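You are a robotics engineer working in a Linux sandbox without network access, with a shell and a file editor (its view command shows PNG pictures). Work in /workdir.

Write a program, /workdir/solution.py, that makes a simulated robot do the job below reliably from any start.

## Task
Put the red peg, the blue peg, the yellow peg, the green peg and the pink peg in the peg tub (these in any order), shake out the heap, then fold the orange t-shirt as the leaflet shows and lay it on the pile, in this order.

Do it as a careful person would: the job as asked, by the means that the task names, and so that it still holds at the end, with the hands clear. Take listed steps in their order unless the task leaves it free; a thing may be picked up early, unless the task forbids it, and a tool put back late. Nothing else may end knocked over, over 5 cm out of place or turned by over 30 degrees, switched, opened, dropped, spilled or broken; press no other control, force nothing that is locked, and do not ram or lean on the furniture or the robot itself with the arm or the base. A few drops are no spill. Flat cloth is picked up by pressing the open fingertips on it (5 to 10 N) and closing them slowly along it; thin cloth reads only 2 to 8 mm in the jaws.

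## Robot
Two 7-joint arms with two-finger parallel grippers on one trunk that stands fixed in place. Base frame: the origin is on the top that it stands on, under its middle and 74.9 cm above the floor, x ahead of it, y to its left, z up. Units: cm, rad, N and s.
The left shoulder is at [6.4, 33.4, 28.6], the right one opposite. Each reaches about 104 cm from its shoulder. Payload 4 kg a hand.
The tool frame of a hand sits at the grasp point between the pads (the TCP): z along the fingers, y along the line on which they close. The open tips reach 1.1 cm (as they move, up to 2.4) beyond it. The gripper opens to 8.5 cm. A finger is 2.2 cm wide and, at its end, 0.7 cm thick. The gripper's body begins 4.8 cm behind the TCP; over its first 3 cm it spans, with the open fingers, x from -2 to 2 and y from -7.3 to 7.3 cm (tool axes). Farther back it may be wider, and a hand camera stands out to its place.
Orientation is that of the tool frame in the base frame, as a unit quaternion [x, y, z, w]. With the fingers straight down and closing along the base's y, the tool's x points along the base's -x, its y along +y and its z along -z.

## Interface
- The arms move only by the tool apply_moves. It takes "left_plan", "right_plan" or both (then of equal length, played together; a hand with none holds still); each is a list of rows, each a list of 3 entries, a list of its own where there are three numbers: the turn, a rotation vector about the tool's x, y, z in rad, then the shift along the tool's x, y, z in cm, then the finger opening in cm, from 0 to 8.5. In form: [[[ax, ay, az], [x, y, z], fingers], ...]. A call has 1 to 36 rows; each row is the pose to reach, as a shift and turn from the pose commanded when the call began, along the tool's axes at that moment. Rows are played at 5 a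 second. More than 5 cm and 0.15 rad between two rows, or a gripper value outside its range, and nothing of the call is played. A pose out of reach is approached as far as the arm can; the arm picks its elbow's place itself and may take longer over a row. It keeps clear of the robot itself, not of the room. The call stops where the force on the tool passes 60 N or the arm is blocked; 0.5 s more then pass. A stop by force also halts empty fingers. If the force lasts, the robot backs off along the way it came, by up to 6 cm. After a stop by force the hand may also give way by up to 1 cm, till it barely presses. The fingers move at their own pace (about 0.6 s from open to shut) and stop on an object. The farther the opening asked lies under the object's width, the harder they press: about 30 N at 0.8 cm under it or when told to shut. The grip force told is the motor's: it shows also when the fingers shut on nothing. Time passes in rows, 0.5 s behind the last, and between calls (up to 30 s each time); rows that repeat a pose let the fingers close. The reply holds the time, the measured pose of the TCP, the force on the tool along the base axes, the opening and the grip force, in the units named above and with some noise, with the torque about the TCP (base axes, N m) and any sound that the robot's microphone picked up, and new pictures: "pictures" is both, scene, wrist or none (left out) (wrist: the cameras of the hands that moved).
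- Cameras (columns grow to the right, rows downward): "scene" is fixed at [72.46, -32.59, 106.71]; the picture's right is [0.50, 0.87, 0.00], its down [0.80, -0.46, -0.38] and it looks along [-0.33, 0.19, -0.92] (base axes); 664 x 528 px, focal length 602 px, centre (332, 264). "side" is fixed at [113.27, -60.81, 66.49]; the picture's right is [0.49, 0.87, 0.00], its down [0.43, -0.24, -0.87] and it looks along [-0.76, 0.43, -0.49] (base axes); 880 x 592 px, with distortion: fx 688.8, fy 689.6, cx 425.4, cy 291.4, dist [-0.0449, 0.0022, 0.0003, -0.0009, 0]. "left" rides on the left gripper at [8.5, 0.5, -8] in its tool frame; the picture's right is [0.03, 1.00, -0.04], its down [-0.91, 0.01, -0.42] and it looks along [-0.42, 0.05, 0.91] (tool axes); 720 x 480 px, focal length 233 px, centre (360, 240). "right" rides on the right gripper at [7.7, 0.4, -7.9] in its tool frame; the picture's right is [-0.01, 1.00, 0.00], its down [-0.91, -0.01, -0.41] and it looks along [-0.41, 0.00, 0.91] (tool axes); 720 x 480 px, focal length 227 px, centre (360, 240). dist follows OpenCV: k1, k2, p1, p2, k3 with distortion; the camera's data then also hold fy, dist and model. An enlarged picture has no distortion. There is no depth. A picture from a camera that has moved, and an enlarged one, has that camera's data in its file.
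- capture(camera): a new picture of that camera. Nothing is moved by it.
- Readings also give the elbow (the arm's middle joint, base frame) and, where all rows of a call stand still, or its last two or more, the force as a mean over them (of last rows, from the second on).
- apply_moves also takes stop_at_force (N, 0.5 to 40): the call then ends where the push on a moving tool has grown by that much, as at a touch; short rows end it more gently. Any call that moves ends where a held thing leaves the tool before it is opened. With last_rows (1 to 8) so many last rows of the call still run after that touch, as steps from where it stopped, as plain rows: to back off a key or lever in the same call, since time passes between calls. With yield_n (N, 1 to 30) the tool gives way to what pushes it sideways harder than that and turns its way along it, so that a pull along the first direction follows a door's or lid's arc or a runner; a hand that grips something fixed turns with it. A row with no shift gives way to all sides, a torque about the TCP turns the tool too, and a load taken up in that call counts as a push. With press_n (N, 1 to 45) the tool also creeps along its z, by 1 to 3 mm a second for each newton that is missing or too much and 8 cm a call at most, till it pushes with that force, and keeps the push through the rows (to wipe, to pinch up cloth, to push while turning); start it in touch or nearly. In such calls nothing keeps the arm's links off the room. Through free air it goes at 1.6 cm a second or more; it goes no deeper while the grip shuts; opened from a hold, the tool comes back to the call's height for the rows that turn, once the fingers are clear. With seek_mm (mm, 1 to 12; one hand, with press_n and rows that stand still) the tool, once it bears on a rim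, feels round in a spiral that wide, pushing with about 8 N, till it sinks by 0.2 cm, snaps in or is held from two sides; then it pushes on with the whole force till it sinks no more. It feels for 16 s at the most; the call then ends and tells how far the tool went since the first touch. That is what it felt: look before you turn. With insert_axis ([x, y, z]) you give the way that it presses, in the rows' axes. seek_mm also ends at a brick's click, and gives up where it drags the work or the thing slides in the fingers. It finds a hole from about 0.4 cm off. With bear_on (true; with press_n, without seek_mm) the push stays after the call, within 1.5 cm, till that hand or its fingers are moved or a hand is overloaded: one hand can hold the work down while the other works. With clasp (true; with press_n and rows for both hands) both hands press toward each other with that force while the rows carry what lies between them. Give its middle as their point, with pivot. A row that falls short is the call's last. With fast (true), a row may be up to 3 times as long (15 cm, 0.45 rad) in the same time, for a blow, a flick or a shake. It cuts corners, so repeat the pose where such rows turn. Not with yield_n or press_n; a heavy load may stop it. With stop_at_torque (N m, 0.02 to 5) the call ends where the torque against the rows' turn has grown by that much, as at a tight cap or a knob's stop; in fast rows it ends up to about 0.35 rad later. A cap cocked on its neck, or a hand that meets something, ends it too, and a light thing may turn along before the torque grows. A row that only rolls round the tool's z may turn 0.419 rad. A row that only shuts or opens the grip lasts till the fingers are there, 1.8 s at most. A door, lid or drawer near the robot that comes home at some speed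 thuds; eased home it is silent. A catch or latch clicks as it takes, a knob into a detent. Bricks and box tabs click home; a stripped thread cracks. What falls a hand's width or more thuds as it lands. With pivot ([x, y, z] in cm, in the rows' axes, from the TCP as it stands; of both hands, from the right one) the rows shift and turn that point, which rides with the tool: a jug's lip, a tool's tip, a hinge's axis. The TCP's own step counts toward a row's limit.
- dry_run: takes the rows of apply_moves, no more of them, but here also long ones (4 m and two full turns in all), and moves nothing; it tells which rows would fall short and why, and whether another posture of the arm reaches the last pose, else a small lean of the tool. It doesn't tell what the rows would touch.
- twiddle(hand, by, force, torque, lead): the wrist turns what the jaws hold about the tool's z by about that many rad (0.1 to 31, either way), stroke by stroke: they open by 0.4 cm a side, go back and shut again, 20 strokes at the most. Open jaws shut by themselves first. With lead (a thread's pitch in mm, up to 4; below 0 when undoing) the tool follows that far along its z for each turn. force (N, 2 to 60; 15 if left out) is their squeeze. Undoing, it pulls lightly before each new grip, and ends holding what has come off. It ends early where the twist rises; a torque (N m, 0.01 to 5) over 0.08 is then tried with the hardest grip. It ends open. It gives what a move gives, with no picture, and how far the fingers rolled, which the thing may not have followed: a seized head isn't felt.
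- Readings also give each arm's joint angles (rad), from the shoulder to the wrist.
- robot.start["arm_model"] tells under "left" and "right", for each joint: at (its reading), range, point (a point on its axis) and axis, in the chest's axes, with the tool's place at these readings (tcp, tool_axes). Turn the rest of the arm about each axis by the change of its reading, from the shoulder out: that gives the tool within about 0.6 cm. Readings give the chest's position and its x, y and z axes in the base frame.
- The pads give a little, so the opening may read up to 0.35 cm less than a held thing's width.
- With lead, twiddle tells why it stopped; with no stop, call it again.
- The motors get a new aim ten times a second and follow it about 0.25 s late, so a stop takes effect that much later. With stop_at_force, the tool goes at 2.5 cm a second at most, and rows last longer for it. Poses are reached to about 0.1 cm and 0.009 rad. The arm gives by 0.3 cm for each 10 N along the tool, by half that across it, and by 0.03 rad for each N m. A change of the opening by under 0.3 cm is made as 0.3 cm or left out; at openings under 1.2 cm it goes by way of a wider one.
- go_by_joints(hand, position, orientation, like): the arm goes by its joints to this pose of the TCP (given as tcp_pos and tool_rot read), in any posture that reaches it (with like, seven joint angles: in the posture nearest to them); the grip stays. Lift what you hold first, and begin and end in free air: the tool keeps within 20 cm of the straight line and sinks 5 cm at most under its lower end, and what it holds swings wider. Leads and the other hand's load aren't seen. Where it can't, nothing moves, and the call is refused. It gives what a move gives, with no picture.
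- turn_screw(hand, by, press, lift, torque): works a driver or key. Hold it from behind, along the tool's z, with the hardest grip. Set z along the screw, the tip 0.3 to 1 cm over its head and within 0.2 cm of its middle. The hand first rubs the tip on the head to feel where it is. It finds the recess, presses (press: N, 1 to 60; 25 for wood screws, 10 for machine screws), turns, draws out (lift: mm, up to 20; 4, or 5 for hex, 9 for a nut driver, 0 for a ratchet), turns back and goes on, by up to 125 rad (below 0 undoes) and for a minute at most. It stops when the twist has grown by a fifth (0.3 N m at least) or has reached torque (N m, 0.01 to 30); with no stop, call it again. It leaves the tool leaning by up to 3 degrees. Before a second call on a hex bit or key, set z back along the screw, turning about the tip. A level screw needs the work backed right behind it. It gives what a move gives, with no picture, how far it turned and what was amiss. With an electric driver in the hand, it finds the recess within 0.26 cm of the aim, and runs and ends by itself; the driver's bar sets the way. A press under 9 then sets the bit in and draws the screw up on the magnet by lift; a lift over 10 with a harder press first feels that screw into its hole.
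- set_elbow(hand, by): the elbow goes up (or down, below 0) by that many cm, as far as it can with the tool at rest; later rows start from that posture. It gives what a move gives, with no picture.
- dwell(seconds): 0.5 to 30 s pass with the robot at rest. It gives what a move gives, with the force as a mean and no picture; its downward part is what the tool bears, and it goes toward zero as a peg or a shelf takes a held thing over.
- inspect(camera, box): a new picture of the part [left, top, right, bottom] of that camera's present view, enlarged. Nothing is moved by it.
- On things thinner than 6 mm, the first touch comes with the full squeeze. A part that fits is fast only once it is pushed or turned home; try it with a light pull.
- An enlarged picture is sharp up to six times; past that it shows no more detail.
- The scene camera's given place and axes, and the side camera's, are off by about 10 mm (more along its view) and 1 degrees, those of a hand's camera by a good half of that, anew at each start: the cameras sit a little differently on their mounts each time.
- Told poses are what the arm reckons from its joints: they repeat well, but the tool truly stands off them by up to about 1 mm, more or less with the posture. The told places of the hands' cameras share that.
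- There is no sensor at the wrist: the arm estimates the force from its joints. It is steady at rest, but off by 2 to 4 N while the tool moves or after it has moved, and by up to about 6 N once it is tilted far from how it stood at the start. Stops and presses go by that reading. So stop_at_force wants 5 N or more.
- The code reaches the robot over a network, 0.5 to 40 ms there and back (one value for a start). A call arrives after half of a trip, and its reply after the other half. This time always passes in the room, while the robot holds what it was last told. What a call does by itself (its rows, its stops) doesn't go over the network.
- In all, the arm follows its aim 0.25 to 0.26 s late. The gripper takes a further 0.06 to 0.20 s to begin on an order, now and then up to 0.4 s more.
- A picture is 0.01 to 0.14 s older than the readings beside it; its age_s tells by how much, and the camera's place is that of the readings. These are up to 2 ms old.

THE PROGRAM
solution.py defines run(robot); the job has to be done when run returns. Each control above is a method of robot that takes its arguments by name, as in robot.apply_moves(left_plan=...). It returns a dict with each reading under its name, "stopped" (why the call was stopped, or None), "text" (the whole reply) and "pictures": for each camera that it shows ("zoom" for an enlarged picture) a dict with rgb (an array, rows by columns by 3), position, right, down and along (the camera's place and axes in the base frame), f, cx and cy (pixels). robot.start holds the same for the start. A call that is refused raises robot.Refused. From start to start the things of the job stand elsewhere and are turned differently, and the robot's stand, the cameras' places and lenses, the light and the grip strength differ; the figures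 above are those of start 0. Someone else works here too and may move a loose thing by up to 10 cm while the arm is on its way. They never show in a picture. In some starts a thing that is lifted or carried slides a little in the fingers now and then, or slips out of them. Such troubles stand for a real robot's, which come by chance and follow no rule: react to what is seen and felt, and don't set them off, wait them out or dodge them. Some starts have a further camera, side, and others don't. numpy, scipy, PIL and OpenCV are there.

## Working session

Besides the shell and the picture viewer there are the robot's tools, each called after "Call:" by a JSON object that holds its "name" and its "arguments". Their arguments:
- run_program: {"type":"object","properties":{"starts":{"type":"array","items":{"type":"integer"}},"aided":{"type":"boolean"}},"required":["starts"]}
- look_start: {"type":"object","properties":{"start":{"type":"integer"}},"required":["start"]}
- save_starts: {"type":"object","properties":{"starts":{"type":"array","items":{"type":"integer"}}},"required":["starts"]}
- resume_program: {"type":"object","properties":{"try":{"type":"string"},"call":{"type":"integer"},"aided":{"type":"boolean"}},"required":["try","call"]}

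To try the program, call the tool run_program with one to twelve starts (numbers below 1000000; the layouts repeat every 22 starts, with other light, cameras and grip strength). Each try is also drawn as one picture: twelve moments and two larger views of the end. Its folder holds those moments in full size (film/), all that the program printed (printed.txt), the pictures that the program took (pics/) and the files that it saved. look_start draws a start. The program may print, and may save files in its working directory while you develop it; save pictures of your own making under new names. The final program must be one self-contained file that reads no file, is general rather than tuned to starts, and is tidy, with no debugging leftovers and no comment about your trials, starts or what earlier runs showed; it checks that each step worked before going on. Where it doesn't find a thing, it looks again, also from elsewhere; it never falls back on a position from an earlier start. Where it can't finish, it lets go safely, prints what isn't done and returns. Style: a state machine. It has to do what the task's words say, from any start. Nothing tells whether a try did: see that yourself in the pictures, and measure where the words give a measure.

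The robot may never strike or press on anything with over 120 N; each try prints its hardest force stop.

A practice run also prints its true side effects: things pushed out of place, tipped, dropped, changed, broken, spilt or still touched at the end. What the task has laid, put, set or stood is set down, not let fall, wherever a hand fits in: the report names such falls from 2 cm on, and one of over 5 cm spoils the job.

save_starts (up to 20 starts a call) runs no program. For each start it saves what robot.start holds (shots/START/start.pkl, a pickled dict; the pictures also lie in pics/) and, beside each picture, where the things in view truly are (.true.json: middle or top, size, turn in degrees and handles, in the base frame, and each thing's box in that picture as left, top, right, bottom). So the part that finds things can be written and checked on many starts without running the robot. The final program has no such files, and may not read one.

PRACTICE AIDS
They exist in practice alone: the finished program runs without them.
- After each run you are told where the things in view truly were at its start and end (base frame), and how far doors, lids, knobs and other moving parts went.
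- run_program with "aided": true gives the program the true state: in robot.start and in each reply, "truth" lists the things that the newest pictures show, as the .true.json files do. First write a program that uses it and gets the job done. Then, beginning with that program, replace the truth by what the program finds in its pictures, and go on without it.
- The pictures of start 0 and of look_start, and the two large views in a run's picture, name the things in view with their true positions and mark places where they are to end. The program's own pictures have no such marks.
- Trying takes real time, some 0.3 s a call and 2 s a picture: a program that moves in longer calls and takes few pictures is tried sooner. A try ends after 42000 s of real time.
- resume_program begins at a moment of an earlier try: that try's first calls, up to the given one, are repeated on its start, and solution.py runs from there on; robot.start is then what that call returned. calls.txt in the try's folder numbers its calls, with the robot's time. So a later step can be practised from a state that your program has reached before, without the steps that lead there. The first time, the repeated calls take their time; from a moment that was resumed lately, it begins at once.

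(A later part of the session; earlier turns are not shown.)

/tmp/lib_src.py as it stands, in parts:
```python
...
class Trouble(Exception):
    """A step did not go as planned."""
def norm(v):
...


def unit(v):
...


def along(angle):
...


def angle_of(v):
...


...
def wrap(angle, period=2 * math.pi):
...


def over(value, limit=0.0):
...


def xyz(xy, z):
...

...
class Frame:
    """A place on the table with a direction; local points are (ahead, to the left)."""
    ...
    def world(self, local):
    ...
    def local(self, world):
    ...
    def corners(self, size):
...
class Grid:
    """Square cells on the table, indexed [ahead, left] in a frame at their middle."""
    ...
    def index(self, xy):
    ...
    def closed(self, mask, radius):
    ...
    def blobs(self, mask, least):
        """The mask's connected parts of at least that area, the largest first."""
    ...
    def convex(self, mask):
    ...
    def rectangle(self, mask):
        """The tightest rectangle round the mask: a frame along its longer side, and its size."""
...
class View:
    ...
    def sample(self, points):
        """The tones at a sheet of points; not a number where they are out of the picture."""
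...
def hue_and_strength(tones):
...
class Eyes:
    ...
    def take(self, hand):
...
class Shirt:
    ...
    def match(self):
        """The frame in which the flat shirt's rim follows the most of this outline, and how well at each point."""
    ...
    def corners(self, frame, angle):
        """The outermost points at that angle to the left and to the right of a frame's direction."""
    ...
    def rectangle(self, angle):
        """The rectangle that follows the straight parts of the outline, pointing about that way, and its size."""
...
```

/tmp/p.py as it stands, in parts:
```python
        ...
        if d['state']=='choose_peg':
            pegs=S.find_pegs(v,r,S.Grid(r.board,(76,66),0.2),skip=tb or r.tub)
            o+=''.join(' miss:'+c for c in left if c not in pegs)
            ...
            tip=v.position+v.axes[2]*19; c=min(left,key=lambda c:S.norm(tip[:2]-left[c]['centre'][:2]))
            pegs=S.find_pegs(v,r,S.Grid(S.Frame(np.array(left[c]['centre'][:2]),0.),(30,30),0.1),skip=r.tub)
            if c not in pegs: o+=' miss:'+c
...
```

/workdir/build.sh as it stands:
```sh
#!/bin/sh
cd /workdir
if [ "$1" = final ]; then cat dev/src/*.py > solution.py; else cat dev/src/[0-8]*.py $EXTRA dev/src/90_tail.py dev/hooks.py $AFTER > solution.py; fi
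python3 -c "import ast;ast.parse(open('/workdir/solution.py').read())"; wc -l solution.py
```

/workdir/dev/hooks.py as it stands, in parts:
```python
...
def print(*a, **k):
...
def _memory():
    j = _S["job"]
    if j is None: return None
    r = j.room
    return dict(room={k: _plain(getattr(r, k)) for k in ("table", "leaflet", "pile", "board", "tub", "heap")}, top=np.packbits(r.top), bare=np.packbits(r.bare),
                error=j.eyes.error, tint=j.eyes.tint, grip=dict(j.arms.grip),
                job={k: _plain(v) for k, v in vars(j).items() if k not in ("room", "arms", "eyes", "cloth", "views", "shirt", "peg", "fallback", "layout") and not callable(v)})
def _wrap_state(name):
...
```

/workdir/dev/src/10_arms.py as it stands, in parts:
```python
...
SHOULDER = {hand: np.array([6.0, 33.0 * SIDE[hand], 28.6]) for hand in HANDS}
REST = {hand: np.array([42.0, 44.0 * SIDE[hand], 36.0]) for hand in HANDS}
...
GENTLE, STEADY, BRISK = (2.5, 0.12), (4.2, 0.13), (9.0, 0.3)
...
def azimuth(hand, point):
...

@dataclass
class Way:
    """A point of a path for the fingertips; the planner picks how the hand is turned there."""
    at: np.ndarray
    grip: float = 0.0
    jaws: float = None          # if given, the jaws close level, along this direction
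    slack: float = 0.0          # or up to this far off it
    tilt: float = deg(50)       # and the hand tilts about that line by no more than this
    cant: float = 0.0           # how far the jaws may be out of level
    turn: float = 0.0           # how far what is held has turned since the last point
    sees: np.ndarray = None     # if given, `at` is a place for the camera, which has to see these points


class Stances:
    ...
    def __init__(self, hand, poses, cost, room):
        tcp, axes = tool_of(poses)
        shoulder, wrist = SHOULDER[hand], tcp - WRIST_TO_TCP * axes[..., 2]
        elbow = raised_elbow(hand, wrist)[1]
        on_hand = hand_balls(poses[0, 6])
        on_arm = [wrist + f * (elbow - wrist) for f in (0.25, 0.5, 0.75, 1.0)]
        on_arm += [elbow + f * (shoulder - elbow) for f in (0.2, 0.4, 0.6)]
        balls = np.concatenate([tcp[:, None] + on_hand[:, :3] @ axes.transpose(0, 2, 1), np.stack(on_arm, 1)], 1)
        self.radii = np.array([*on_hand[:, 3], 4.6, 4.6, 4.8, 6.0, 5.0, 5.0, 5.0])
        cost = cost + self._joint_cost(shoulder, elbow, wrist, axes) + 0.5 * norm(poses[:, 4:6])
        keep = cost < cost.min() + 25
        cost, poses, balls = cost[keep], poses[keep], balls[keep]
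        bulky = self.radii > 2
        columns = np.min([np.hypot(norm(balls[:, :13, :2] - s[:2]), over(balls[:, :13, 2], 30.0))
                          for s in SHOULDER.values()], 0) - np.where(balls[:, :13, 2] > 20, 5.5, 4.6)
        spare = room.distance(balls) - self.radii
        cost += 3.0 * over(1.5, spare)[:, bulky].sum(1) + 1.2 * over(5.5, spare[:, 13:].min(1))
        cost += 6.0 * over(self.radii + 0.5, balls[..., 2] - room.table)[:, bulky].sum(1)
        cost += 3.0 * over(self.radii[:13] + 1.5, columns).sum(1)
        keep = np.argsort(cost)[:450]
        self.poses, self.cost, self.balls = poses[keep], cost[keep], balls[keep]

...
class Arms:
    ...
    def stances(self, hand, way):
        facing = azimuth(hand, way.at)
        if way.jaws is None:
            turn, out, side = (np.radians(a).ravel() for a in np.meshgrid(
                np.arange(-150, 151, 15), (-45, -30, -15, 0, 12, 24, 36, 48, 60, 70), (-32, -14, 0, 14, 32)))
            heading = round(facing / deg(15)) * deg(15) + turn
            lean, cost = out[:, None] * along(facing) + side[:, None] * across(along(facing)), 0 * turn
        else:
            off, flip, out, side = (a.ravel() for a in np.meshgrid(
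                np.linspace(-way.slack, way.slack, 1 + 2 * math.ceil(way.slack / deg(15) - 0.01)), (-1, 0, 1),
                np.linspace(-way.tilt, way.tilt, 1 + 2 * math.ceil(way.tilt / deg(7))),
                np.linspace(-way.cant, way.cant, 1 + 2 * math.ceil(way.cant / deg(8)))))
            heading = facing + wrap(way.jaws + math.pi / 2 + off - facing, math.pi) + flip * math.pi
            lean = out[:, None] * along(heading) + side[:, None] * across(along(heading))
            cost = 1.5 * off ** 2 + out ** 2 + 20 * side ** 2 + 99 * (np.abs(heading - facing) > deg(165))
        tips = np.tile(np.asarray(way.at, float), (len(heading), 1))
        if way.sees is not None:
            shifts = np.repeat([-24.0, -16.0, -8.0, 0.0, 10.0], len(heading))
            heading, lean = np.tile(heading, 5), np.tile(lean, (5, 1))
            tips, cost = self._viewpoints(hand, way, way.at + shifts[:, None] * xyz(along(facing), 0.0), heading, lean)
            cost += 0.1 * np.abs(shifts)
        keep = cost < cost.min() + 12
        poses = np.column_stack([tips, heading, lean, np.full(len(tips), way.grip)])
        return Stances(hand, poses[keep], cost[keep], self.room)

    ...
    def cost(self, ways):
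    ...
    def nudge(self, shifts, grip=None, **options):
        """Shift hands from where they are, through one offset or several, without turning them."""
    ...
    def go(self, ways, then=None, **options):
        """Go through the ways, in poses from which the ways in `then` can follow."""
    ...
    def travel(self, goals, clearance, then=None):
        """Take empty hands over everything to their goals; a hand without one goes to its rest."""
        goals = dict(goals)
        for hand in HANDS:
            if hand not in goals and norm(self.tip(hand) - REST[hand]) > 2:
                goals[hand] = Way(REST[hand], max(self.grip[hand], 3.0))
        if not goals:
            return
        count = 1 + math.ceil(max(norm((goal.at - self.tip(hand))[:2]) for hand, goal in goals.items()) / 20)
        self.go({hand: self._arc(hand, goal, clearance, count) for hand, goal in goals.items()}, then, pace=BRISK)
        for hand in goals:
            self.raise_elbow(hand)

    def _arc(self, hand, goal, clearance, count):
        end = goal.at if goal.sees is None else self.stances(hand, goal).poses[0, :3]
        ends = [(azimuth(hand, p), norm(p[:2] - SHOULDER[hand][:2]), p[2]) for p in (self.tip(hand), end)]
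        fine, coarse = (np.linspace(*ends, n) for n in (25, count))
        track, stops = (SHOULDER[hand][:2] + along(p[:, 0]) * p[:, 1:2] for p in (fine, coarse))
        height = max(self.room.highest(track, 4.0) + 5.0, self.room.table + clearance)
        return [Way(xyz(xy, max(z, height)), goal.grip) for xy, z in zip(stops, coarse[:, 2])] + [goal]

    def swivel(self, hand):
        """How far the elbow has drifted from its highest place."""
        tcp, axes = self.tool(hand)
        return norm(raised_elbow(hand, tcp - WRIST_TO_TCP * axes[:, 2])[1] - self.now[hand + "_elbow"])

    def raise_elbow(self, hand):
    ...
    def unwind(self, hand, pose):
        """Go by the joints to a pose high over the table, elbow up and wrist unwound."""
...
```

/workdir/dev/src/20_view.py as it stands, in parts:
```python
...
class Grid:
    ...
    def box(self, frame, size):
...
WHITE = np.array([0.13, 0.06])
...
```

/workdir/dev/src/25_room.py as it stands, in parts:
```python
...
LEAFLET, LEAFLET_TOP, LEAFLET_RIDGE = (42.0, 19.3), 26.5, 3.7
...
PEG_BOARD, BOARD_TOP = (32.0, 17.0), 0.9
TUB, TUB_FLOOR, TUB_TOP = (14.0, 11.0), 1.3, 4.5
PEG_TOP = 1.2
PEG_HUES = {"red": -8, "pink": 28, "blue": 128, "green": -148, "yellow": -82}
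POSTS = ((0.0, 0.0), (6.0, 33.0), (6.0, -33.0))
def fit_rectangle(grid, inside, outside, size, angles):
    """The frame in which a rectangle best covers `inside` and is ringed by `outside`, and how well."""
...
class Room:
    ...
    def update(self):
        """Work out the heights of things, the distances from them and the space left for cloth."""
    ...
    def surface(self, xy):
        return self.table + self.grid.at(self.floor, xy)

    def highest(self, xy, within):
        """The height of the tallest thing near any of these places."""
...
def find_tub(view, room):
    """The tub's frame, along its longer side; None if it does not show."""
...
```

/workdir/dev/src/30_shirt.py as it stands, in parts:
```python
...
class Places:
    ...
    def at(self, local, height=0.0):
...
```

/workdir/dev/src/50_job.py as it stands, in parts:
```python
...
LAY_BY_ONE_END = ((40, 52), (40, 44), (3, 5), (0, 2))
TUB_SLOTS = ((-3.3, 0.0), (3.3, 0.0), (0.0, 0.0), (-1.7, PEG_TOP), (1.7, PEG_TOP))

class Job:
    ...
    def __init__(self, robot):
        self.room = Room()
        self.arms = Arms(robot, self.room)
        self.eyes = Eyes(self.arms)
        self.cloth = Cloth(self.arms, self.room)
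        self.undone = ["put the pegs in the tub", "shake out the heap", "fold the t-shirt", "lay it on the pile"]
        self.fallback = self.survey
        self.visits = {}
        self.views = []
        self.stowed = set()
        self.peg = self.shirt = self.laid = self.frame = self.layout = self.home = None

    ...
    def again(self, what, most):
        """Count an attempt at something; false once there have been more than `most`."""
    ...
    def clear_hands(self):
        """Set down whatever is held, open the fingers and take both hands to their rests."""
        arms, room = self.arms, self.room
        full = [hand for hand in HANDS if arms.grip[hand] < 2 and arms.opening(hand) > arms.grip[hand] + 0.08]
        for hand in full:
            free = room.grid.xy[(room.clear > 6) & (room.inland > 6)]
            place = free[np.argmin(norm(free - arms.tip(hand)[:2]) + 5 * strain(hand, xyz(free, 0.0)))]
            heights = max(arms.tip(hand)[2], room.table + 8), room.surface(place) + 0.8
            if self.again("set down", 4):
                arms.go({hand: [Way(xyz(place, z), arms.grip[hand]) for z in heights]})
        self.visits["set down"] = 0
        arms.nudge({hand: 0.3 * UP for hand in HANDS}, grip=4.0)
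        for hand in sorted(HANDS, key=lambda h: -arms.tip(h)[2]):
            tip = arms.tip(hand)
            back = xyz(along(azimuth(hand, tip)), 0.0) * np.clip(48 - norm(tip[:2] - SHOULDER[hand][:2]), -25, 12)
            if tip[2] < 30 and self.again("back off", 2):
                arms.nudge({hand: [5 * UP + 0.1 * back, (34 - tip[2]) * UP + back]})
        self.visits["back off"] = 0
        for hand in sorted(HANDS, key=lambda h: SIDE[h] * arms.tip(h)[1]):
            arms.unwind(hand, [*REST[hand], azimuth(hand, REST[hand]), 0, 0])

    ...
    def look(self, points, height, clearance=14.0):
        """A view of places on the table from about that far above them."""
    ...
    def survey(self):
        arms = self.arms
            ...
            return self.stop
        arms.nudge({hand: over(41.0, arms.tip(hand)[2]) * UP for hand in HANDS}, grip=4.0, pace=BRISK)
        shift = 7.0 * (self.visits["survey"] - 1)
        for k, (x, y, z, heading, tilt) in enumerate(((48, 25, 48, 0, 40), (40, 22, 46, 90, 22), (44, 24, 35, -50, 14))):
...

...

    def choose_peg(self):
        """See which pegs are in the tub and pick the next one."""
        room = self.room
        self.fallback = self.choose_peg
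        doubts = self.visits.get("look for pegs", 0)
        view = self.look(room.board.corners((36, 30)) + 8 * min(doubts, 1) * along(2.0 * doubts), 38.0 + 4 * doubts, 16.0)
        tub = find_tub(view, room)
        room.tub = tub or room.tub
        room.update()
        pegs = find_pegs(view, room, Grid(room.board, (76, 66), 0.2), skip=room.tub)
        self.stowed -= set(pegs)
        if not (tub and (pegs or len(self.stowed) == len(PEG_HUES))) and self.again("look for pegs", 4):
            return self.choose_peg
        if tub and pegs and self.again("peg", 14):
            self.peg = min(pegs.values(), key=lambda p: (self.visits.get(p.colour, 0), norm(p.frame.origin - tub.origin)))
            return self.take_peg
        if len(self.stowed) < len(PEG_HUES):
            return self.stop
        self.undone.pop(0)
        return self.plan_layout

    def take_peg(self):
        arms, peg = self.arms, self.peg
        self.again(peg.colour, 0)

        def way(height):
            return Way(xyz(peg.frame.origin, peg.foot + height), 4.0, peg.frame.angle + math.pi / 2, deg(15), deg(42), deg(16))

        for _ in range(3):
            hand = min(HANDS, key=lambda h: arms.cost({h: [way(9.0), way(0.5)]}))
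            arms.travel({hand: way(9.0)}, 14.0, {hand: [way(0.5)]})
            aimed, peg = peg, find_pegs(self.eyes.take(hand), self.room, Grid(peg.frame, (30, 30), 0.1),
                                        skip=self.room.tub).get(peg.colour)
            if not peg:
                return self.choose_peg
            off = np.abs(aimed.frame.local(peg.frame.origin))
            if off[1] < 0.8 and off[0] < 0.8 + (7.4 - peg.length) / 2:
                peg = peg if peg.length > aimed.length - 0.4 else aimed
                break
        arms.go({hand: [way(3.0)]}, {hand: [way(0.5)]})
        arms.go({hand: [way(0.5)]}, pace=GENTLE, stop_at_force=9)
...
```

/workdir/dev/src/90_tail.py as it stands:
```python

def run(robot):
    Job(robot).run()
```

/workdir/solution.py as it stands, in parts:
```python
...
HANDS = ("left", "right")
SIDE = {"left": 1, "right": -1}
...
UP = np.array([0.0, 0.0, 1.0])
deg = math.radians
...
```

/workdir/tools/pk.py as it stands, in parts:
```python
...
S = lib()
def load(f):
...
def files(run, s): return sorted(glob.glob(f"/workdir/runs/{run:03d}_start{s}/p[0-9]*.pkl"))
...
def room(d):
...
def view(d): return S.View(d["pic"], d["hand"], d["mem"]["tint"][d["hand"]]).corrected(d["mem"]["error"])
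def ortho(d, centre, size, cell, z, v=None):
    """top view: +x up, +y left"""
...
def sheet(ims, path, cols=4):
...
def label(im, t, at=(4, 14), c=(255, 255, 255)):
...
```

```bash
cd /workdir && cat > /tmp/a.py <<'EOF'
import sys,time; sys.path.insert(0,'/workdir/tools')
from pk import *
ims=[]
for s,n,c in ((0,20,None),(0,23,'red'),(4,20,None),(5,52,'yellow'),(7,36,None),(9,76,None),(21,100,'yellow'),(17,101,'pink'),(10,83,'green'),(17,71,'green'),(3,59,'t'),(8,58,'t')):
    fs=[f for f in files(26,s) if abs(int(f[-7:-4])-n)<2]; d=load(fs[0]); r=room(d)
    if c=='t': im,px=ortho(d,r.tub.origin,(20,20),1/16,r.table+2)
    elif c: im,px=ortho(d,d['truth'][c+' peg']['centre'],(16,16),0.05,r.table+1.3)
    else: im,px=ortho(d,r.board.origin,(80,80),0.25,r.table+1.3)
    label(im,f'{s} {n} {c}'); ims.append(im)
sheet(ims,'/workdir/view/a.png',4)
for s in (0,3,4,5,6,7,8,9,10,13,21,17):
    d=[d for d in map(load,files(26,s)[:9]) if d['state']=='choose_peg'][0]; v=view(d); o=f'{s} {d["hand"][0]}'
    for c in S.PEG_HUES:
        t=d['truth'][c+' peg']; P=S.Frame(np.array(t['centre'][:2]),np.radians(t['yaw'])).world(np.stack(np.mgrid[-3:3.1:.3,-.6:.61:.3],-1))
        tn=v.sample(S.xyz(P,t['centre'][2]+.5)).reshape(-1,3); h,st=S.hue_and_strength(tn); k=st>np.median(st)
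        o+=f' {c[0]}:{np.median(h[k]):.0f}/{np.median(st[k]):.2f}/{np.median(tn[k,2]):.1f}'
    r=room(d); tn=v.sample(S.xyz(r.board.world(np.stack(np.mgrid[-3:4,-7:8],-1)),r.table+.9)).reshape(-1,3); h,st=S.hue_and_strength(np.median(tn,0)); o+=f' wood:{h:.0f}/{st:.2f}/{np.median(tn[:,2]):.1f}'
    print(o)
EOF
python3 /tmp/a.py
```

```text
/workdir/view/a.png (960, 1280, 3)
0 l r:10/0.77/-0.7 p:41/0.40/-0.2 b:136/0.79/-0.5 g:-147/0.89/-0.3 y:-87/0.49/0.1 wood:-41/0.13/-0.0
3 l r:-7/0.78/-0.6 p:21/0.45/-0.2 b:135/0.75/-0.7 g:-144/0.87/-0.1 y:-82/0.61/0.2 wood:-69/0.26/0.1
4 r r:-13/0.74/-1.0 p:19/0.29/-0.2 b:126/0.49/-0.5 g:-146/0.68/-0.5 y:-87/0.57/0.1 wood:-68/0.22/-0.1
5 l r:-4/0.68/-0.6 p:30/0.31/-0.2 b:128/0.68/-0.5 g:-151/0.87/-0.4 y:-83/0.36/0.1 wood:-56/0.12/0.1
6 r r:6/0.72/-0.4 p:33/0.41/0.0 b:135/0.80/-0.4 g:-146/0.81/-0.1 y:-81/0.53/0.3 wood:-44/0.16/0.2
7 r r:5/0.92/-0.9 p:34/0.43/-0.3 b:131/0.67/-0.5 g:-148/0.86/-0.4 y:-83/0.99/0.1 wood:-63/0.16/-0.0
8 l r:-2/0.72/-0.6 p:27/0.39/-0.4 b:134/0.69/-0.3 g:-148/0.84/-0.2 y:-87/0.70/0.2 wood:-65/0.17/0.1
9 r r:-3/0.83/-0.7 p:33/0.40/-0.1 b:128/0.60/-0.2 g:-151/0.95/-0.2 y:-87/1.19/-0.2 wood:-67/0.17/-0.0
10 l r:6/0.95/-1.0 p:26/0.51/-0.5 b:145/0.91/-0.3 g:-140/1.10/-0.4 y:-78/0.75/0.0 wood:-60/0.26/-0.1
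13 l r:4/0.86/-0.6 p:31/0.49/-0.1 b:127/0.68/-0.1 g:-150/0.84/0.0 y:-83/0.78/0.4 wood:-51/0.14/0.2
21 r r:-13/0.75/-0.5 p:16/0.46/-0.6 b:121/0.50/-0.1 g:-149/0.85/-0.0 y:-85/0.99/0.1 wood:-70/0.22/0.2
17 l r:-18/0.78/-0.6 p:19/0.35/-0.2 b:123/0.56/-0.3 g:-151/0.92/-0.1 y:-89/0.80/0.2 wood:-79/0.21/0.1
```

View /workdir/view/a.png

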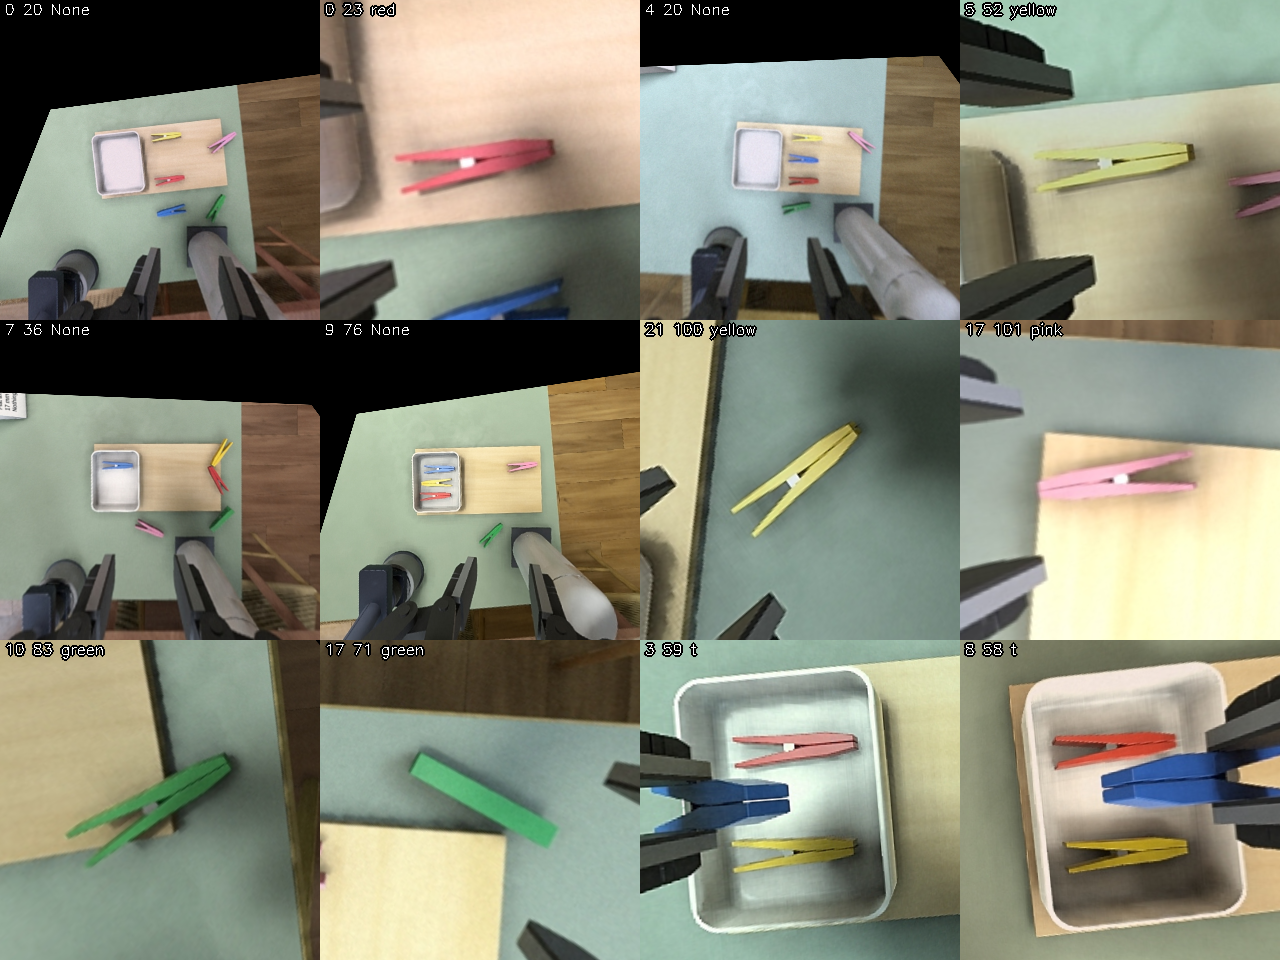

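```bash
cd /workdir && cat > /tmp/a.py <<'EOF'
import sys,re; sys.path.insert(0,'/workdir/tools')
from pk import *
for s in (0,3,4,5,7,8,10,13):
    L=open(f'/workdir/runs/026_start{s}/log.txt').read().split('\n'); o=f'{s}'
    ln=lambda n:[l for l in L if l.startswith(f'   c{n} ')][0]
    for f in files(26,s):
        d=load(f)
        if d['state']!='stow_peg': continue
        n=int(f[-7:-4]); H=d['hand'][0].upper()
        m=re.search(H+r'\[(.*?)\] h(\S+)',ln(n-1))
        if not m: continue
        tip=np.array(eval(m[1])); h=np.radians(float(m[2]))
        c,t=max(((k,t) for k,t in d['truth'].items() if k.endswith(' peg')),key=lambda x:x[1]['centre'][2])
        e=S.Frame(tip[:2],h).local(t['centre'][:2]); m=re.search(H+r'\[(.*?)\]',ln(n+2))
        o+=f" | {c[0]} {e[0]:.1f},{t['centre'][2]-tip[2]:.1f} t{t['tilt']} {'T' if 'stopped' in ln(n+2) else '-'}{eval(m[1])[2]-d['mem']['room']['table'] if m else 0:.1f}"
    print(o)
EOF
python3 /tmp/a.py
```

```text
0 | b 1.3,0.2 t15 T2.8 | p 0.8,0.5 t7 -1.9 | g 1.1,0.2 t35 T3.6
3 | r 0.2,0.2 t1 -1.7 | y -0.4,0.2 t7 -1.8 | b 0.8,0.2 t35 T3.6 | g -0.8,0.2 t14 -2.8 | p -0.1,0.4 t82 -2.8
4 | b 0.1,0.3 t0 -1.7 | r 1.0,0.2 t21 -1.7 | y -2.0,0.2 t0 T2.7 | g 1.1,0.3 t21 T3.9 | p 1.0,0.5 t14 -3.0
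5 | r 0.1,0.2 t0 -1.7 | b 1.1,0.2 t28 -1.7 | p -1.3,-0.1 t7 T1.8 | g 1.1,0.7 t41 T3.2 | y 0.1,0.2 t1 -2.9
7 | b 0.0,0.2 t0 -1.7 | p 1.1,0.2 t28 T4.2 | r 1.2,0.5 t14 -1.8 | y 0.9,0.5 t7 -1.7 | g 0.8,0.2 t90 -6.5 | g 0.1,0.4 t90 -3.0
8 | r 0.0,0.1 t0 -1.6 | y 0.0,0.2 t1 -1.7 | b 1.0,0.2 t21 T2.3 | g 0.6,0.2 t7 -2.9 | p 0.0,0.2 t7 -2.9
10 | r -0.3,0.1 t7 -1.8 | y 0.1,0.2 t1 -1.7 | b 0.9,0.2 t14 T2.1 | p 1.1,0.5 t14 -3.0 | g 1.2,0.6 t15 -3.1
13 | b 0.3,0.2 t0 -1.7 | r -0.8,0.1 t15 -1.7 | y 0.0,0.2 t0 -1.7 | g 0.9,0.2 t28 T4.1 | p 0.8,0.2 t14 T3.2
```

```bash
cd /workdir && python3 - <<'EOF'
p='dev/src/25_room.py'; s=open(p).read()
i=s.index('@dataclass\nclass Peg:')
s=s[:i]+'''def find_board(view, room):
    """The peg board's frame, more exactly than the survey gave it."""
    grid = Grid(room.board, (56, 42), 0.2)
    tones = view.sample(xyz(grid.xy, room.table + BOARD_TOP))
    wood, frame = (tones[..., 0] > 0.1) & (tones[..., 2] > -0.45), room.board
    for turns in (np.arange(-12, 13, 3), np.arange(-2, 2.1, 0.5)):
        frame, score = fit_rectangle(grid, wood | grid.box(room.tub, np.subtract(TUB, 2)), ~wood, PEG_BOARD,
                                     frame.angle + np.radians(turns))
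    return frame if score > 0.75 else room.board


@dataclass
class Peg:
    colour: str
    frame: Frame
    foot: float
    length: float


def find_pegs(view, room, grid):
    """The best match outside the tub for each peg: a narrow patch that has more of its colour than what is round it."""
    tones = view.sample(xyz(grid.xy, room.table + 1.3))
    usable = (tones[..., 2] + np.maximum(over(tones[..., 0]), tones[..., 1]) > -0.75) & (room.grid.at(room.inland, grid.xy) > -2)
    colours = np.where(usable[..., None], tones[..., :2] - WHITE, 0).astype(np.float32)
    usable &= ~grid.box(room.leaflet, LEAFLET) & ~grid.box(room.tub, TUB)
    disc = cv2.getStructuringElement(cv2.MORPH_ELLIPSE, (round(1.8 / grid.cell) * 2 + 1,) * 2)
    found = []
    for colour, (hue, least) in PEG_COLOURS.items():
        rise = cv2.morphologyEx(over(colours @ along(deg(hue))), cv2.MORPH_TOPHAT, disc)
        rise *= usable & (unit(colours) @ along(deg(hue)) > 0.7)
        for patch in grid.blobs(grid.closed(rise > 0.6 * least, 0.4), 2.5):
            peak = np.percentile(rise[patch], 85)
            blob = grid.blobs(grid.closed(patch & (rise > 0.45 * peak), 0.4), 0)[0]
            frame, size = grid.rectangle(blob)
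            tone = np.median(colours[patch & (rise >= peak)], 0)
            off = abs(wrap(angle_of(tone) - deg(hue)))
            if peak > least and off < deg(30) and 3.5 < size[0] < 9.8 and 0.8 < size[1] < 3.6:
                spread = grid.xy[blob] - grid.xy[blob].mean(0)
                frame.angle = float(angle_of(np.linalg.eigh(spread.T @ spread)[1][:, 1]))
                frame.origin = frame.world((0, frame.local(grid.xy[grid.convex(blob)].mean(0))[1]))
                levels = room.surface(frame.world([(-3, 0), (0, 0), (3, 0)]))
                foot = float(max(levels[1], levels[::2].mean()))
                scale = (view.position[2] - foot - 0.6 * PEG_TOP) / (view.position[2] - room.table - 1.3)
                frame.origin = view.position[:2] + (frame.origin - view.position[:2]) * scale
                doubt = abs(size[0] - PEG_LENGTH) + 5 * off + 2 * abs(math.log(norm(tone) / (0.42 if colour == "pink" else 0.75)))
                found.append((doubt, Peg(colour, frame, foot, size[0])))
    pegs = {}
    for _, peg in sorted(found, key=lambda match: match[0]):
        if peg.colour not in pegs and all((np.abs(p.frame.local(peg.frame.origin)) > (3, 1)).any() for p in pegs.values()):
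            pegs[peg.colour] = peg
    return pegs


def peg_grip(peg, others, room):
    """Where along a peg to grip it, how wide, and from what level, so that the fingers come down on nothing else."""
    grips = []
    for shift, opening in itertools.product(np.arange(-2.4, 2.5, 0.8), (4.0, 3.0)):
        beside = np.linspace(0.9, opening / 2 + 1.0, 4)
        fingers = peg.frame.world(list(itertools.product(shift + np.array([-1.4, 0, 1.4]), np.r_[beside, -beside])))
        level = max(peg.foot, room.surface(fingers).max())
        things = [(room.tub, TUB)] + [(other.frame, (PEG_LENGTH, 1.9)) for other in others]
        blocked = sum((np.abs(frame.local(fingers)) < np.divide(size, 2)).all(-1).sum() for frame, size in things)
        grips.append((4 * (level - peg.foot) + 0.5 * abs(shift) + 0.6 * (opening < 4) + 0.7 * blocked, shift, opening, level))
    return min(grips)[1:]


'''
s=s.replace('''PEG_TOP = 1.2
PEG_HUES = {"red": -8, "pink": 28, "blue": 128, "green": -148, "yellow": -82}''','''PEG_LENGTH, PEG_TOP = 7.4, 1.2
# Each peg's hue, and by how much its colour stands out at the least.
PEG_COLOURS = {"red": (-3, 0.3), "pink": (27, 0.17), "blue": (130, 0.33), "green": (-148, 0.3), "yellow": (-84, 0.16)}''')
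s=s.replace('''        return self.table + self.grid.at(self.floor, xy)''','''        return self.table + BOARD_TOP * (np.abs(self.board.local(xy)) < np.add(PEG_BOARD, 0.4) / 2).all(-1)''')
open(p,'w').write(s)

p='dev/src/50_job.py'; s=open(p).read()
i=s.index('    def choose_peg')
s=s[:i]+'''    def choose_peg(self):
        """See which pegs are still outside the tub and pick the next one."""
        room = self.room
        self.fallback = self.choose_peg
        doubts = self.visits.get("look for pegs", 0)
        view = self.look(room.board.corners((36, 30)) + 8 * min(doubts, 1) * along(2.0 * doubts), 38.0 + 4 * doubts, 16.0)
        tub = find_tub(view, room)
        room.tub = tub or room.tub
        room.board = find_board(view, room)
        room.update()
        self.pegs = {colour: peg for colour, peg in find_pegs(view, room, Grid(room.board, (76, 66), 0.2)).items()
                     if colour not in self.stowed or abs(peg.length - PEG_LENGTH) < 1 and self.visits[colour] < 3}
        self.stowed -= set(self.pegs)
        if not (tub and (self.pegs or len(self.stowed) == len(PEG_COLOURS))) and self.again("look for pegs", 4):
            return self.choose_peg
        if tub and self.pegs and self.again("peg", 16):
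            self.peg = min(self.pegs.values(), key=lambda p: (self.visits.get(p.colour, 0), norm(p.frame.origin - tub.origin)))
            return self.take_peg
        if len(self.stowed) < len(PEG_COLOURS):
            return self.stop
        self.undone.pop(0)
        return self.plan_layout

    def take_peg(self):
        """Look at the peg from close above till the hand is well placed, and pick it up."""
        arms, peg = self.arms, self.peg
        self.again(peg.colour, 0)
        others = [other for other in self.pegs.values() if other is not peg]

        def way(height):
            shift, opening, level = peg_grip(peg, others, self.room)
            return Way(xyz(peg.frame.world((shift, 0)), level + height), opening, peg.frame.angle + math.pi / 2,
                       deg(10), deg(42), deg(16))

        hand = min(HANDS, key=lambda h: arms.cost({h: [way(9.0), way(0.5)]}) + 4 * self.visits.get((peg.colour, h), 0))
        self.again((peg.colour, hand), 0)
        for _ in range(3):
            arms.travel({hand: way(9.0)}, 14.0, {hand: [way(0.5)]})
            aimed, peg = peg, find_pegs(self.eyes.take(hand), self.room, Grid(peg.frame, (30, 30), 0.1)).get(peg.colour)
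            if not peg:
                return self.choose_peg
            off = np.abs(aimed.frame.local(peg.frame.origin))
            if off[1] < 0.8 and off[0] < 0.8 + abs(PEG_LENGTH - peg.length) / 2:
                peg = peg if peg.length > PEG_LENGTH - 0.8 else aimed
                break
        arms.go({hand: [way(3.0)]}, {hand: [way(0.5)]})
        touched = arms.go({hand: [way(0.5)]}, pace=GENTLE, stop_at_force=8)
        arms.nudge({hand: (0.3 if touched else -0.1) * UP}, grip=0.6)
        if not 0.8 < arms.opening(hand) < 2.6:
            arms.nudge({hand: [0.3 * UP, 0.3 * UP, 8 * UP]}, grip=4.0)
            return self.choose_peg
        pose = arms.pose(hand)
        self.peg_in_hand = (peg.frame.origin - pose[:2]) @ along(pose[3]), pose[4:6] @ along(pose[3])
        arms.go({hand: [replace(way(8.0), grip=0.6)]})
        return self.stow_peg

    def stow_peg(self):
        """Lower the peg, as level as it lay, into the next free slot of the tub."""
        arms, room = self.arms, self.room
        hand = min(HANDS, key=arms.grip.get)
        (slot, layer), (ahead, pitch) = TUB_SLOTS[min(len(self.stowed), 4)], self.peg_in_hand
        kept = float(np.clip(pitch, -deg(28), deg(28)))

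        def way(height, offset=0.0):
            return Way(xyz(room.tub.world((slot, 0)) - offset, room.table + height), 0.6, room.tub.angle,
                       pitch=kept, tilt=0.0, cant=deg(16))

        for _ in range(3):
            arms.travel({hand: way(12.0)}, 9.0, {hand: [way(TUB_FLOOR + 1)]})
            tub = find_tub(self.eyes.take(hand), room)
            if not tub or norm(tub.origin - room.tub.origin) < 1.5:
                break
            room.tub = tub
            room.update()
        if arms.opening(hand) < 0.8:
            raise Trouble("the peg left the fingers")
        offset = ahead * along(arms.pose(hand)[3])
        lowest = way(TUB_FLOOR + 0.5 + max(layer, PEG_LENGTH / 2 * math.sin(abs(pitch - kept))), offset)
        arms.go({hand: [way(TUB_TOP + 1.5, offset)]}, {hand: [lowest]})
        arms.go({hand: [lowest]}, pace=(0.4, 0.1), stop_at_force=7)
        arms.nudge({hand: 0.1 * UP}, grip=2.7)
        arms.go({hand: [replace(way(8.0, offset), grip=2.7)]})
        self.stowed.add(self.peg.colour)
        return self.choose_peg

'''
s=s.replace("TUB_SLOTS = ((-3.3, 0.0), (3.3, 0.0), (0.0, 0.0), (-1.7, PEG_TOP), (1.7, PEG_TOP))","TUB_SLOTS = ((-3.4, 0.0), (3.4, 0.0), (0.0, 0.0), (-1.7, 1.0), (1.7, 1.0))")
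s=s.replace("self.peg = self.shirt =","self.pegs = self.peg = self.peg_in_hand = None\n        self.shirt =")
s=s.replace('''        arms.nudge({hand: over(41.0, arms.tip(hand)[2]) * UP for hand in HANDS}, grip=4.0, pace=BRISK)
''','''        arms.rise(41.0)
''')
i=s.index("        for hand in sorted(HANDS, key=lambda h: -arms.tip(h)[2]):"); j=s.index("        for hand in sorted(HANDS, key=lambda h: SIDE[h] * arms.tip(h)[1]):\n            arms.unwind(hand, [*REST")
s=s[:i]+'''        if self.again("rise", 1):
            arms.rise(34.0)
        self.visits["rise"] = 0
'''+s[j:]
s=s.replace('''arms.opening(hand) > arms.grip[hand] + 0.08]''','''arms.opening(hand) > arms.grip[hand] + 0.08
                and arms.tip(hand)[2] > room.highest(arms.tip(hand), 1.0) + 2.5]''')
s=s.replace('self.again("set down", 4)','self.again("set down", 2)')
open(p,'w').write(s)

p='dev/src/10_arms.py'; s=open(p).read()
s=s.replace('''    turn: float = 0.0 ''','''    pitch: float = 0.0          # the tilt about the jaws' line from which `tilt` counts
    turn: float = 0.0 ''')
s=s.replace("lean = out[:, None] * along(heading) + side","lean = (way.pitch + out[:, None]) * along(heading) + side")
s=s.replace('''        columns = np.min([np.hypot(norm(balls[:, :13, :2] - s[:2]), over(balls[:, :13, 2], 30.0))
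                          for s in SHOULDER.values()], 0) - np.where(balls[:, :13, 2] > 20, 5.5, 4.6)''','''        columns = np.min([np.hypot(norm(balls[:, :13, :2] - s[:2]), over(balls[:, :13, 2], 30.0)) - 2.5 * (s is not shoulder)
                          for s in SHOULDER.values()], 0) - np.where(balls[:, :13, 2] > 20, 5.5, 4.6)''')
s=s.replace('''        for hand in goals:
            self.raise_elbow(hand)
''','''        for hand in goals:
            self.raise_elbow(hand)
            if abs(self.now[hand + "_joint angles"][0] + SIDE[hand] * azimuth(hand, self.tip(hand))) > 1.7:
                self.unwind(hand, self.pose(hand)[:6])

    def rise(self, height):
        """Open both hands and take them up to at least that height, and toward the middle of their reach."""
        shifts = {}
        for hand in HANDS:
            tip = self.tip(hand)
            climb, radius = over(height, tip[2]), norm(tip[:2] - SHOULDER[hand][:2])
            back = xyz(along(azimuth(hand, tip)), 0.0) * np.clip(48 - radius, -0.8 * climb, 0.4 * climb)
            shifts[hand] = [min(climb, 5.0) * UP + 0.1 * back, climb * UP + back]
        self.nudge(shifts, grip=4.0)
''')
open(p,'w').write(s)
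p='dev/hooks.py'; s=open(p).read()
s=s.replace('"peg", "fallback"','"peg", "pegs", "fallback"'); open(p,'w').write(s)
EOF
sed -i 's/pegs=S.find_pegs(v,r,S.Grid(r.board,(76,66),0.2),skip=tb or r.tub)/r.tub=tb or r.tub; r.board=S.find_board(v,r); pegs=S.find_pegs(v,r,S.Grid(r.board,(76,66),0.2)); e=r.board.origin-T["peg board"]["centre"][:2] if "peg board" in T else np.zeros(2); o+=f" board{np.round(e,1)}"*int(S.norm(e)>0.45)/; s/,skip=r.tub//' /tmp/p.py; cp /tmp/p.py tools/pegcheck.py; time python3 tools/pegcheck.py 26 0 3 4 5 6 7 8 9 10 13 21 17
```

```text
0 
3 051c false:yellow[-6. -5.]; 065c false:yellow[-6. -5.]; 080c false:yellow[-6. -5.]; 095c false:yellow[-6. -5.]
4 065c false:yellow[ 30. -33.]; 079c false:yellow[ 30. -33.]
5 090c board[-0.1  1.3]; 104c false:yellow[-6. -7.]
6 024c board[-0.1  0.5]; 039c board[-0.1  0.6]; 054c board[-0.1  0.5]; 070c board[-0.1  0.7] false:yellow[-9. -4.]; 080s tub[-0.1  0.5]; 091c false:yellow[-9. -4.]; 099s tub[-0.   0.6]; 106c false:yellow[-9. -4.]; 115c false:yellow[-9. -4.]
7 098c false:yellow[ -1. -46.]; 138c false:red[  5. -46.]; 162c false:red[  5. -46.]
8 
9 049c board[-0.1  0.6]; 058s tub[-0.1  0.5]; 066t green[0.5 0.2]L7.4; 076c board[-0.1  0.6]; 080c board[-0.1  0.6]; 082t green[0.6 0. ]L7.3; 094c board[-0.1  0.6]; 098c board[-0.1  0.6]; 106c board[-0.1  0.6]; 110c board[-0.1  0.6]; 118c board[-0.1  0.6]; 134c board[-0.1  0.6]; 142c board[-0.1  0.6]; 150c board[-0.1  0.6]; 158c board[-0.1  0.6]
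10 037c board[-0.  1.]; 053c board[-0.  1.] false:red[56. -4.] false:yellow[55.  6.]; 067c board[0.  0.6] false:yellow[55.  6.]
13 071s tub[-0.2  0.4]; 085s tub[-0.2  0.4]; 091c false:yellow[ -8. -24.]
21 021c board[-0.7 -0.1]; 030c board[-0.9  0.1]; 045c board[-0.8  0.2]; 049c board[-0.8  0.1]; 051t green[ 0.5 -0.2]L7.8
17 050c false:yellow[ 44. -13.]; 065c false:yellow[ 44. -13.]; 069c false:yellow[ 44. -13.]; 081c false:yellow[ 45. -13.]; 085c false:yellow[ 45. -13.]; 087t green[ 0.5 -0. ]L8.0; 099c false:yellow[ 45. -13.]; 103c false:yellow[ 45. -13.]; 107c false:yellow[ 45. -12.]; 111c false:yellow[ 45. -12.]; 115c false:yellow[ 45. -13.]; 119c false:yellow[ 45. -12.]; 123c false:yellow[ 45. -13.]; 127c false:yellow[ 45. -13.]
real	0m54.632s
user	0m54.915s
sys	0m1.038s
```

```bash
cd /workdir && python3 - <<'EOF'
p='dev/src/25_room.py'; s=open(p).read()
s=s.replace('''    usable = (tones[..., 2] + np.maximum(over(tones[..., 0]), tones[..., 1]) > -0.75) & (room.grid.at(room.inland, grid.xy) > -2)
    colours = np.where(usable[..., None], tones[..., :2] - WHITE, 0).astype(np.float32)
    usable &= ~grid.box(room.leaflet, LEAFLET) & ~grid.box(room.tub, TUB)
''','''    colours = np.nan_to_num(tones[..., :2] - WHITE).astype(np.float32)
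    usable = (tones[..., 2] + np.maximum(over(tones[..., 0]), tones[..., 1]) > -0.75) & (room.grid.at(room.inland, grid.xy) > -2)
    usable &= ~grid.box(room.leaflet, LEAFLET) & ~grid.box(room.tub, TUB) & (norm(grid.xy - room.heap) > 14)
    wood = colours[usable & grid.box(room.board, PEG_BOARD)]
    wood = np.median(wood, 0) if len(wood) * grid.cell ** 2 > 40 else np.zeros(2)
''')
s=s.replace('''        rise = cv2.morphologyEx(over(colours @ along(deg(hue))), cv2.MORPH_TOPHAT, disc)''','''        rise = cv2.morphologyEx(over(colours @ along(deg(hue)), over(wood @ along(deg(hue)))), cv2.MORPH_TOPHAT, disc)''')
open(p,'w').write(s)
EOF
sed -i 's/S.norm(e)>0.45)/S.norm(e)>0.85)/' tools/pegcheck.py; python3 tools/pegcheck.py 26 0 3 4 5 6 7 8 9 10 13 21 17; EXTRA= ./build.sh; python3 -m pyflakes solution.py 2>/dev/null | head
```

```text
0 
3 051c false:yellow[  6. -48.]; 065c false:yellow[  6. -47.]; 080c false:yellow[  6. -48.]; 095c false:yellow[  6. -48.]
4 
5 090c board[-0.1  1.3]; 104c false:yellow[  8. -45.]
6 080s tub[-0.1  0.5]; 099s tub[-0.   0.6]
7 
8 
9 058s tub[-0.1  0.5]; 064c false:yellow[ 21. -40.]; 066t green[0.5 0.2]L7.4; 082t green[0.6 0. ]L7.3
10 037c board[-0.  1.]; 053c board[-0.  1.]
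13 071s tub[-0.2  0.4]; 085s tub[-0.2  0.4]
21 030c board[-0.9  0.1]; 051t green[ 0.5 -0.2]L7.8; 133c false:yellow[ 73. -66.]
17 087t green[ 0.5 -0. ]L8.0
1812 solution.py
```

```bash
cd /workdir && python3 - <<'EOF'
p='dev/src/25_room.py'; s=open(p).read()
s=s.replace('''            if peak > least and off < deg(30) and 3.5 < size[0] < 9.8 and 0.8 < size[1] < 3.6:''','''            fits = 3.5 < size[0] < 9.8 and 0.8 < size[1] < 3.6 and room.grid.at(room.top, frame.origin)
            if fits and peak > least and off < deg(30):''')
open(p,'w').write(s)
EOF
python3 tools/pegcheck.py 26 3 5 9 21; ./build.sh; cat > tools/rep.sh <<'EOF'
#!/bin/sh
# compact report of a run: tools/rep.sh RUN [pattern]
for d in $(ls -d /workdir/runs/$(printf %03d $1)_start* | sort -V); do echo "## ${d##*start}"; grep -E "${2:-!!|REFUSED|^[a-z_]+: |^Not|END|Error|^   M |plan worst (1[5-9]|[2-9][0-9])}" $d/log.txt | grep -v TOUCH | sed -E 's/\[[0-9]+s\] t=[0-9.]+ //; s/^ +//; s/ qL.*//' | cut -c1-${W:-230}; done
EOF
chmod +x tools/rep.sh
```

```text
3 065c false:yellow[  6. -47.]
5 090c board[-0.1  1.3]; 104c false:yellow[  8. -45.]
9 058s tub[-0.1  0.5]; 064c false:yellow[ 21. -40.]; 066t green[0.5 0.2]L7.4; 082t green[0.6 0. ]L7.3
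21 030c board[-0.9  0.1]; 051t green[ 0.5 -0.2]L7.8; 133c false:yellow[ 73. -66.]
1813 solution.py
```

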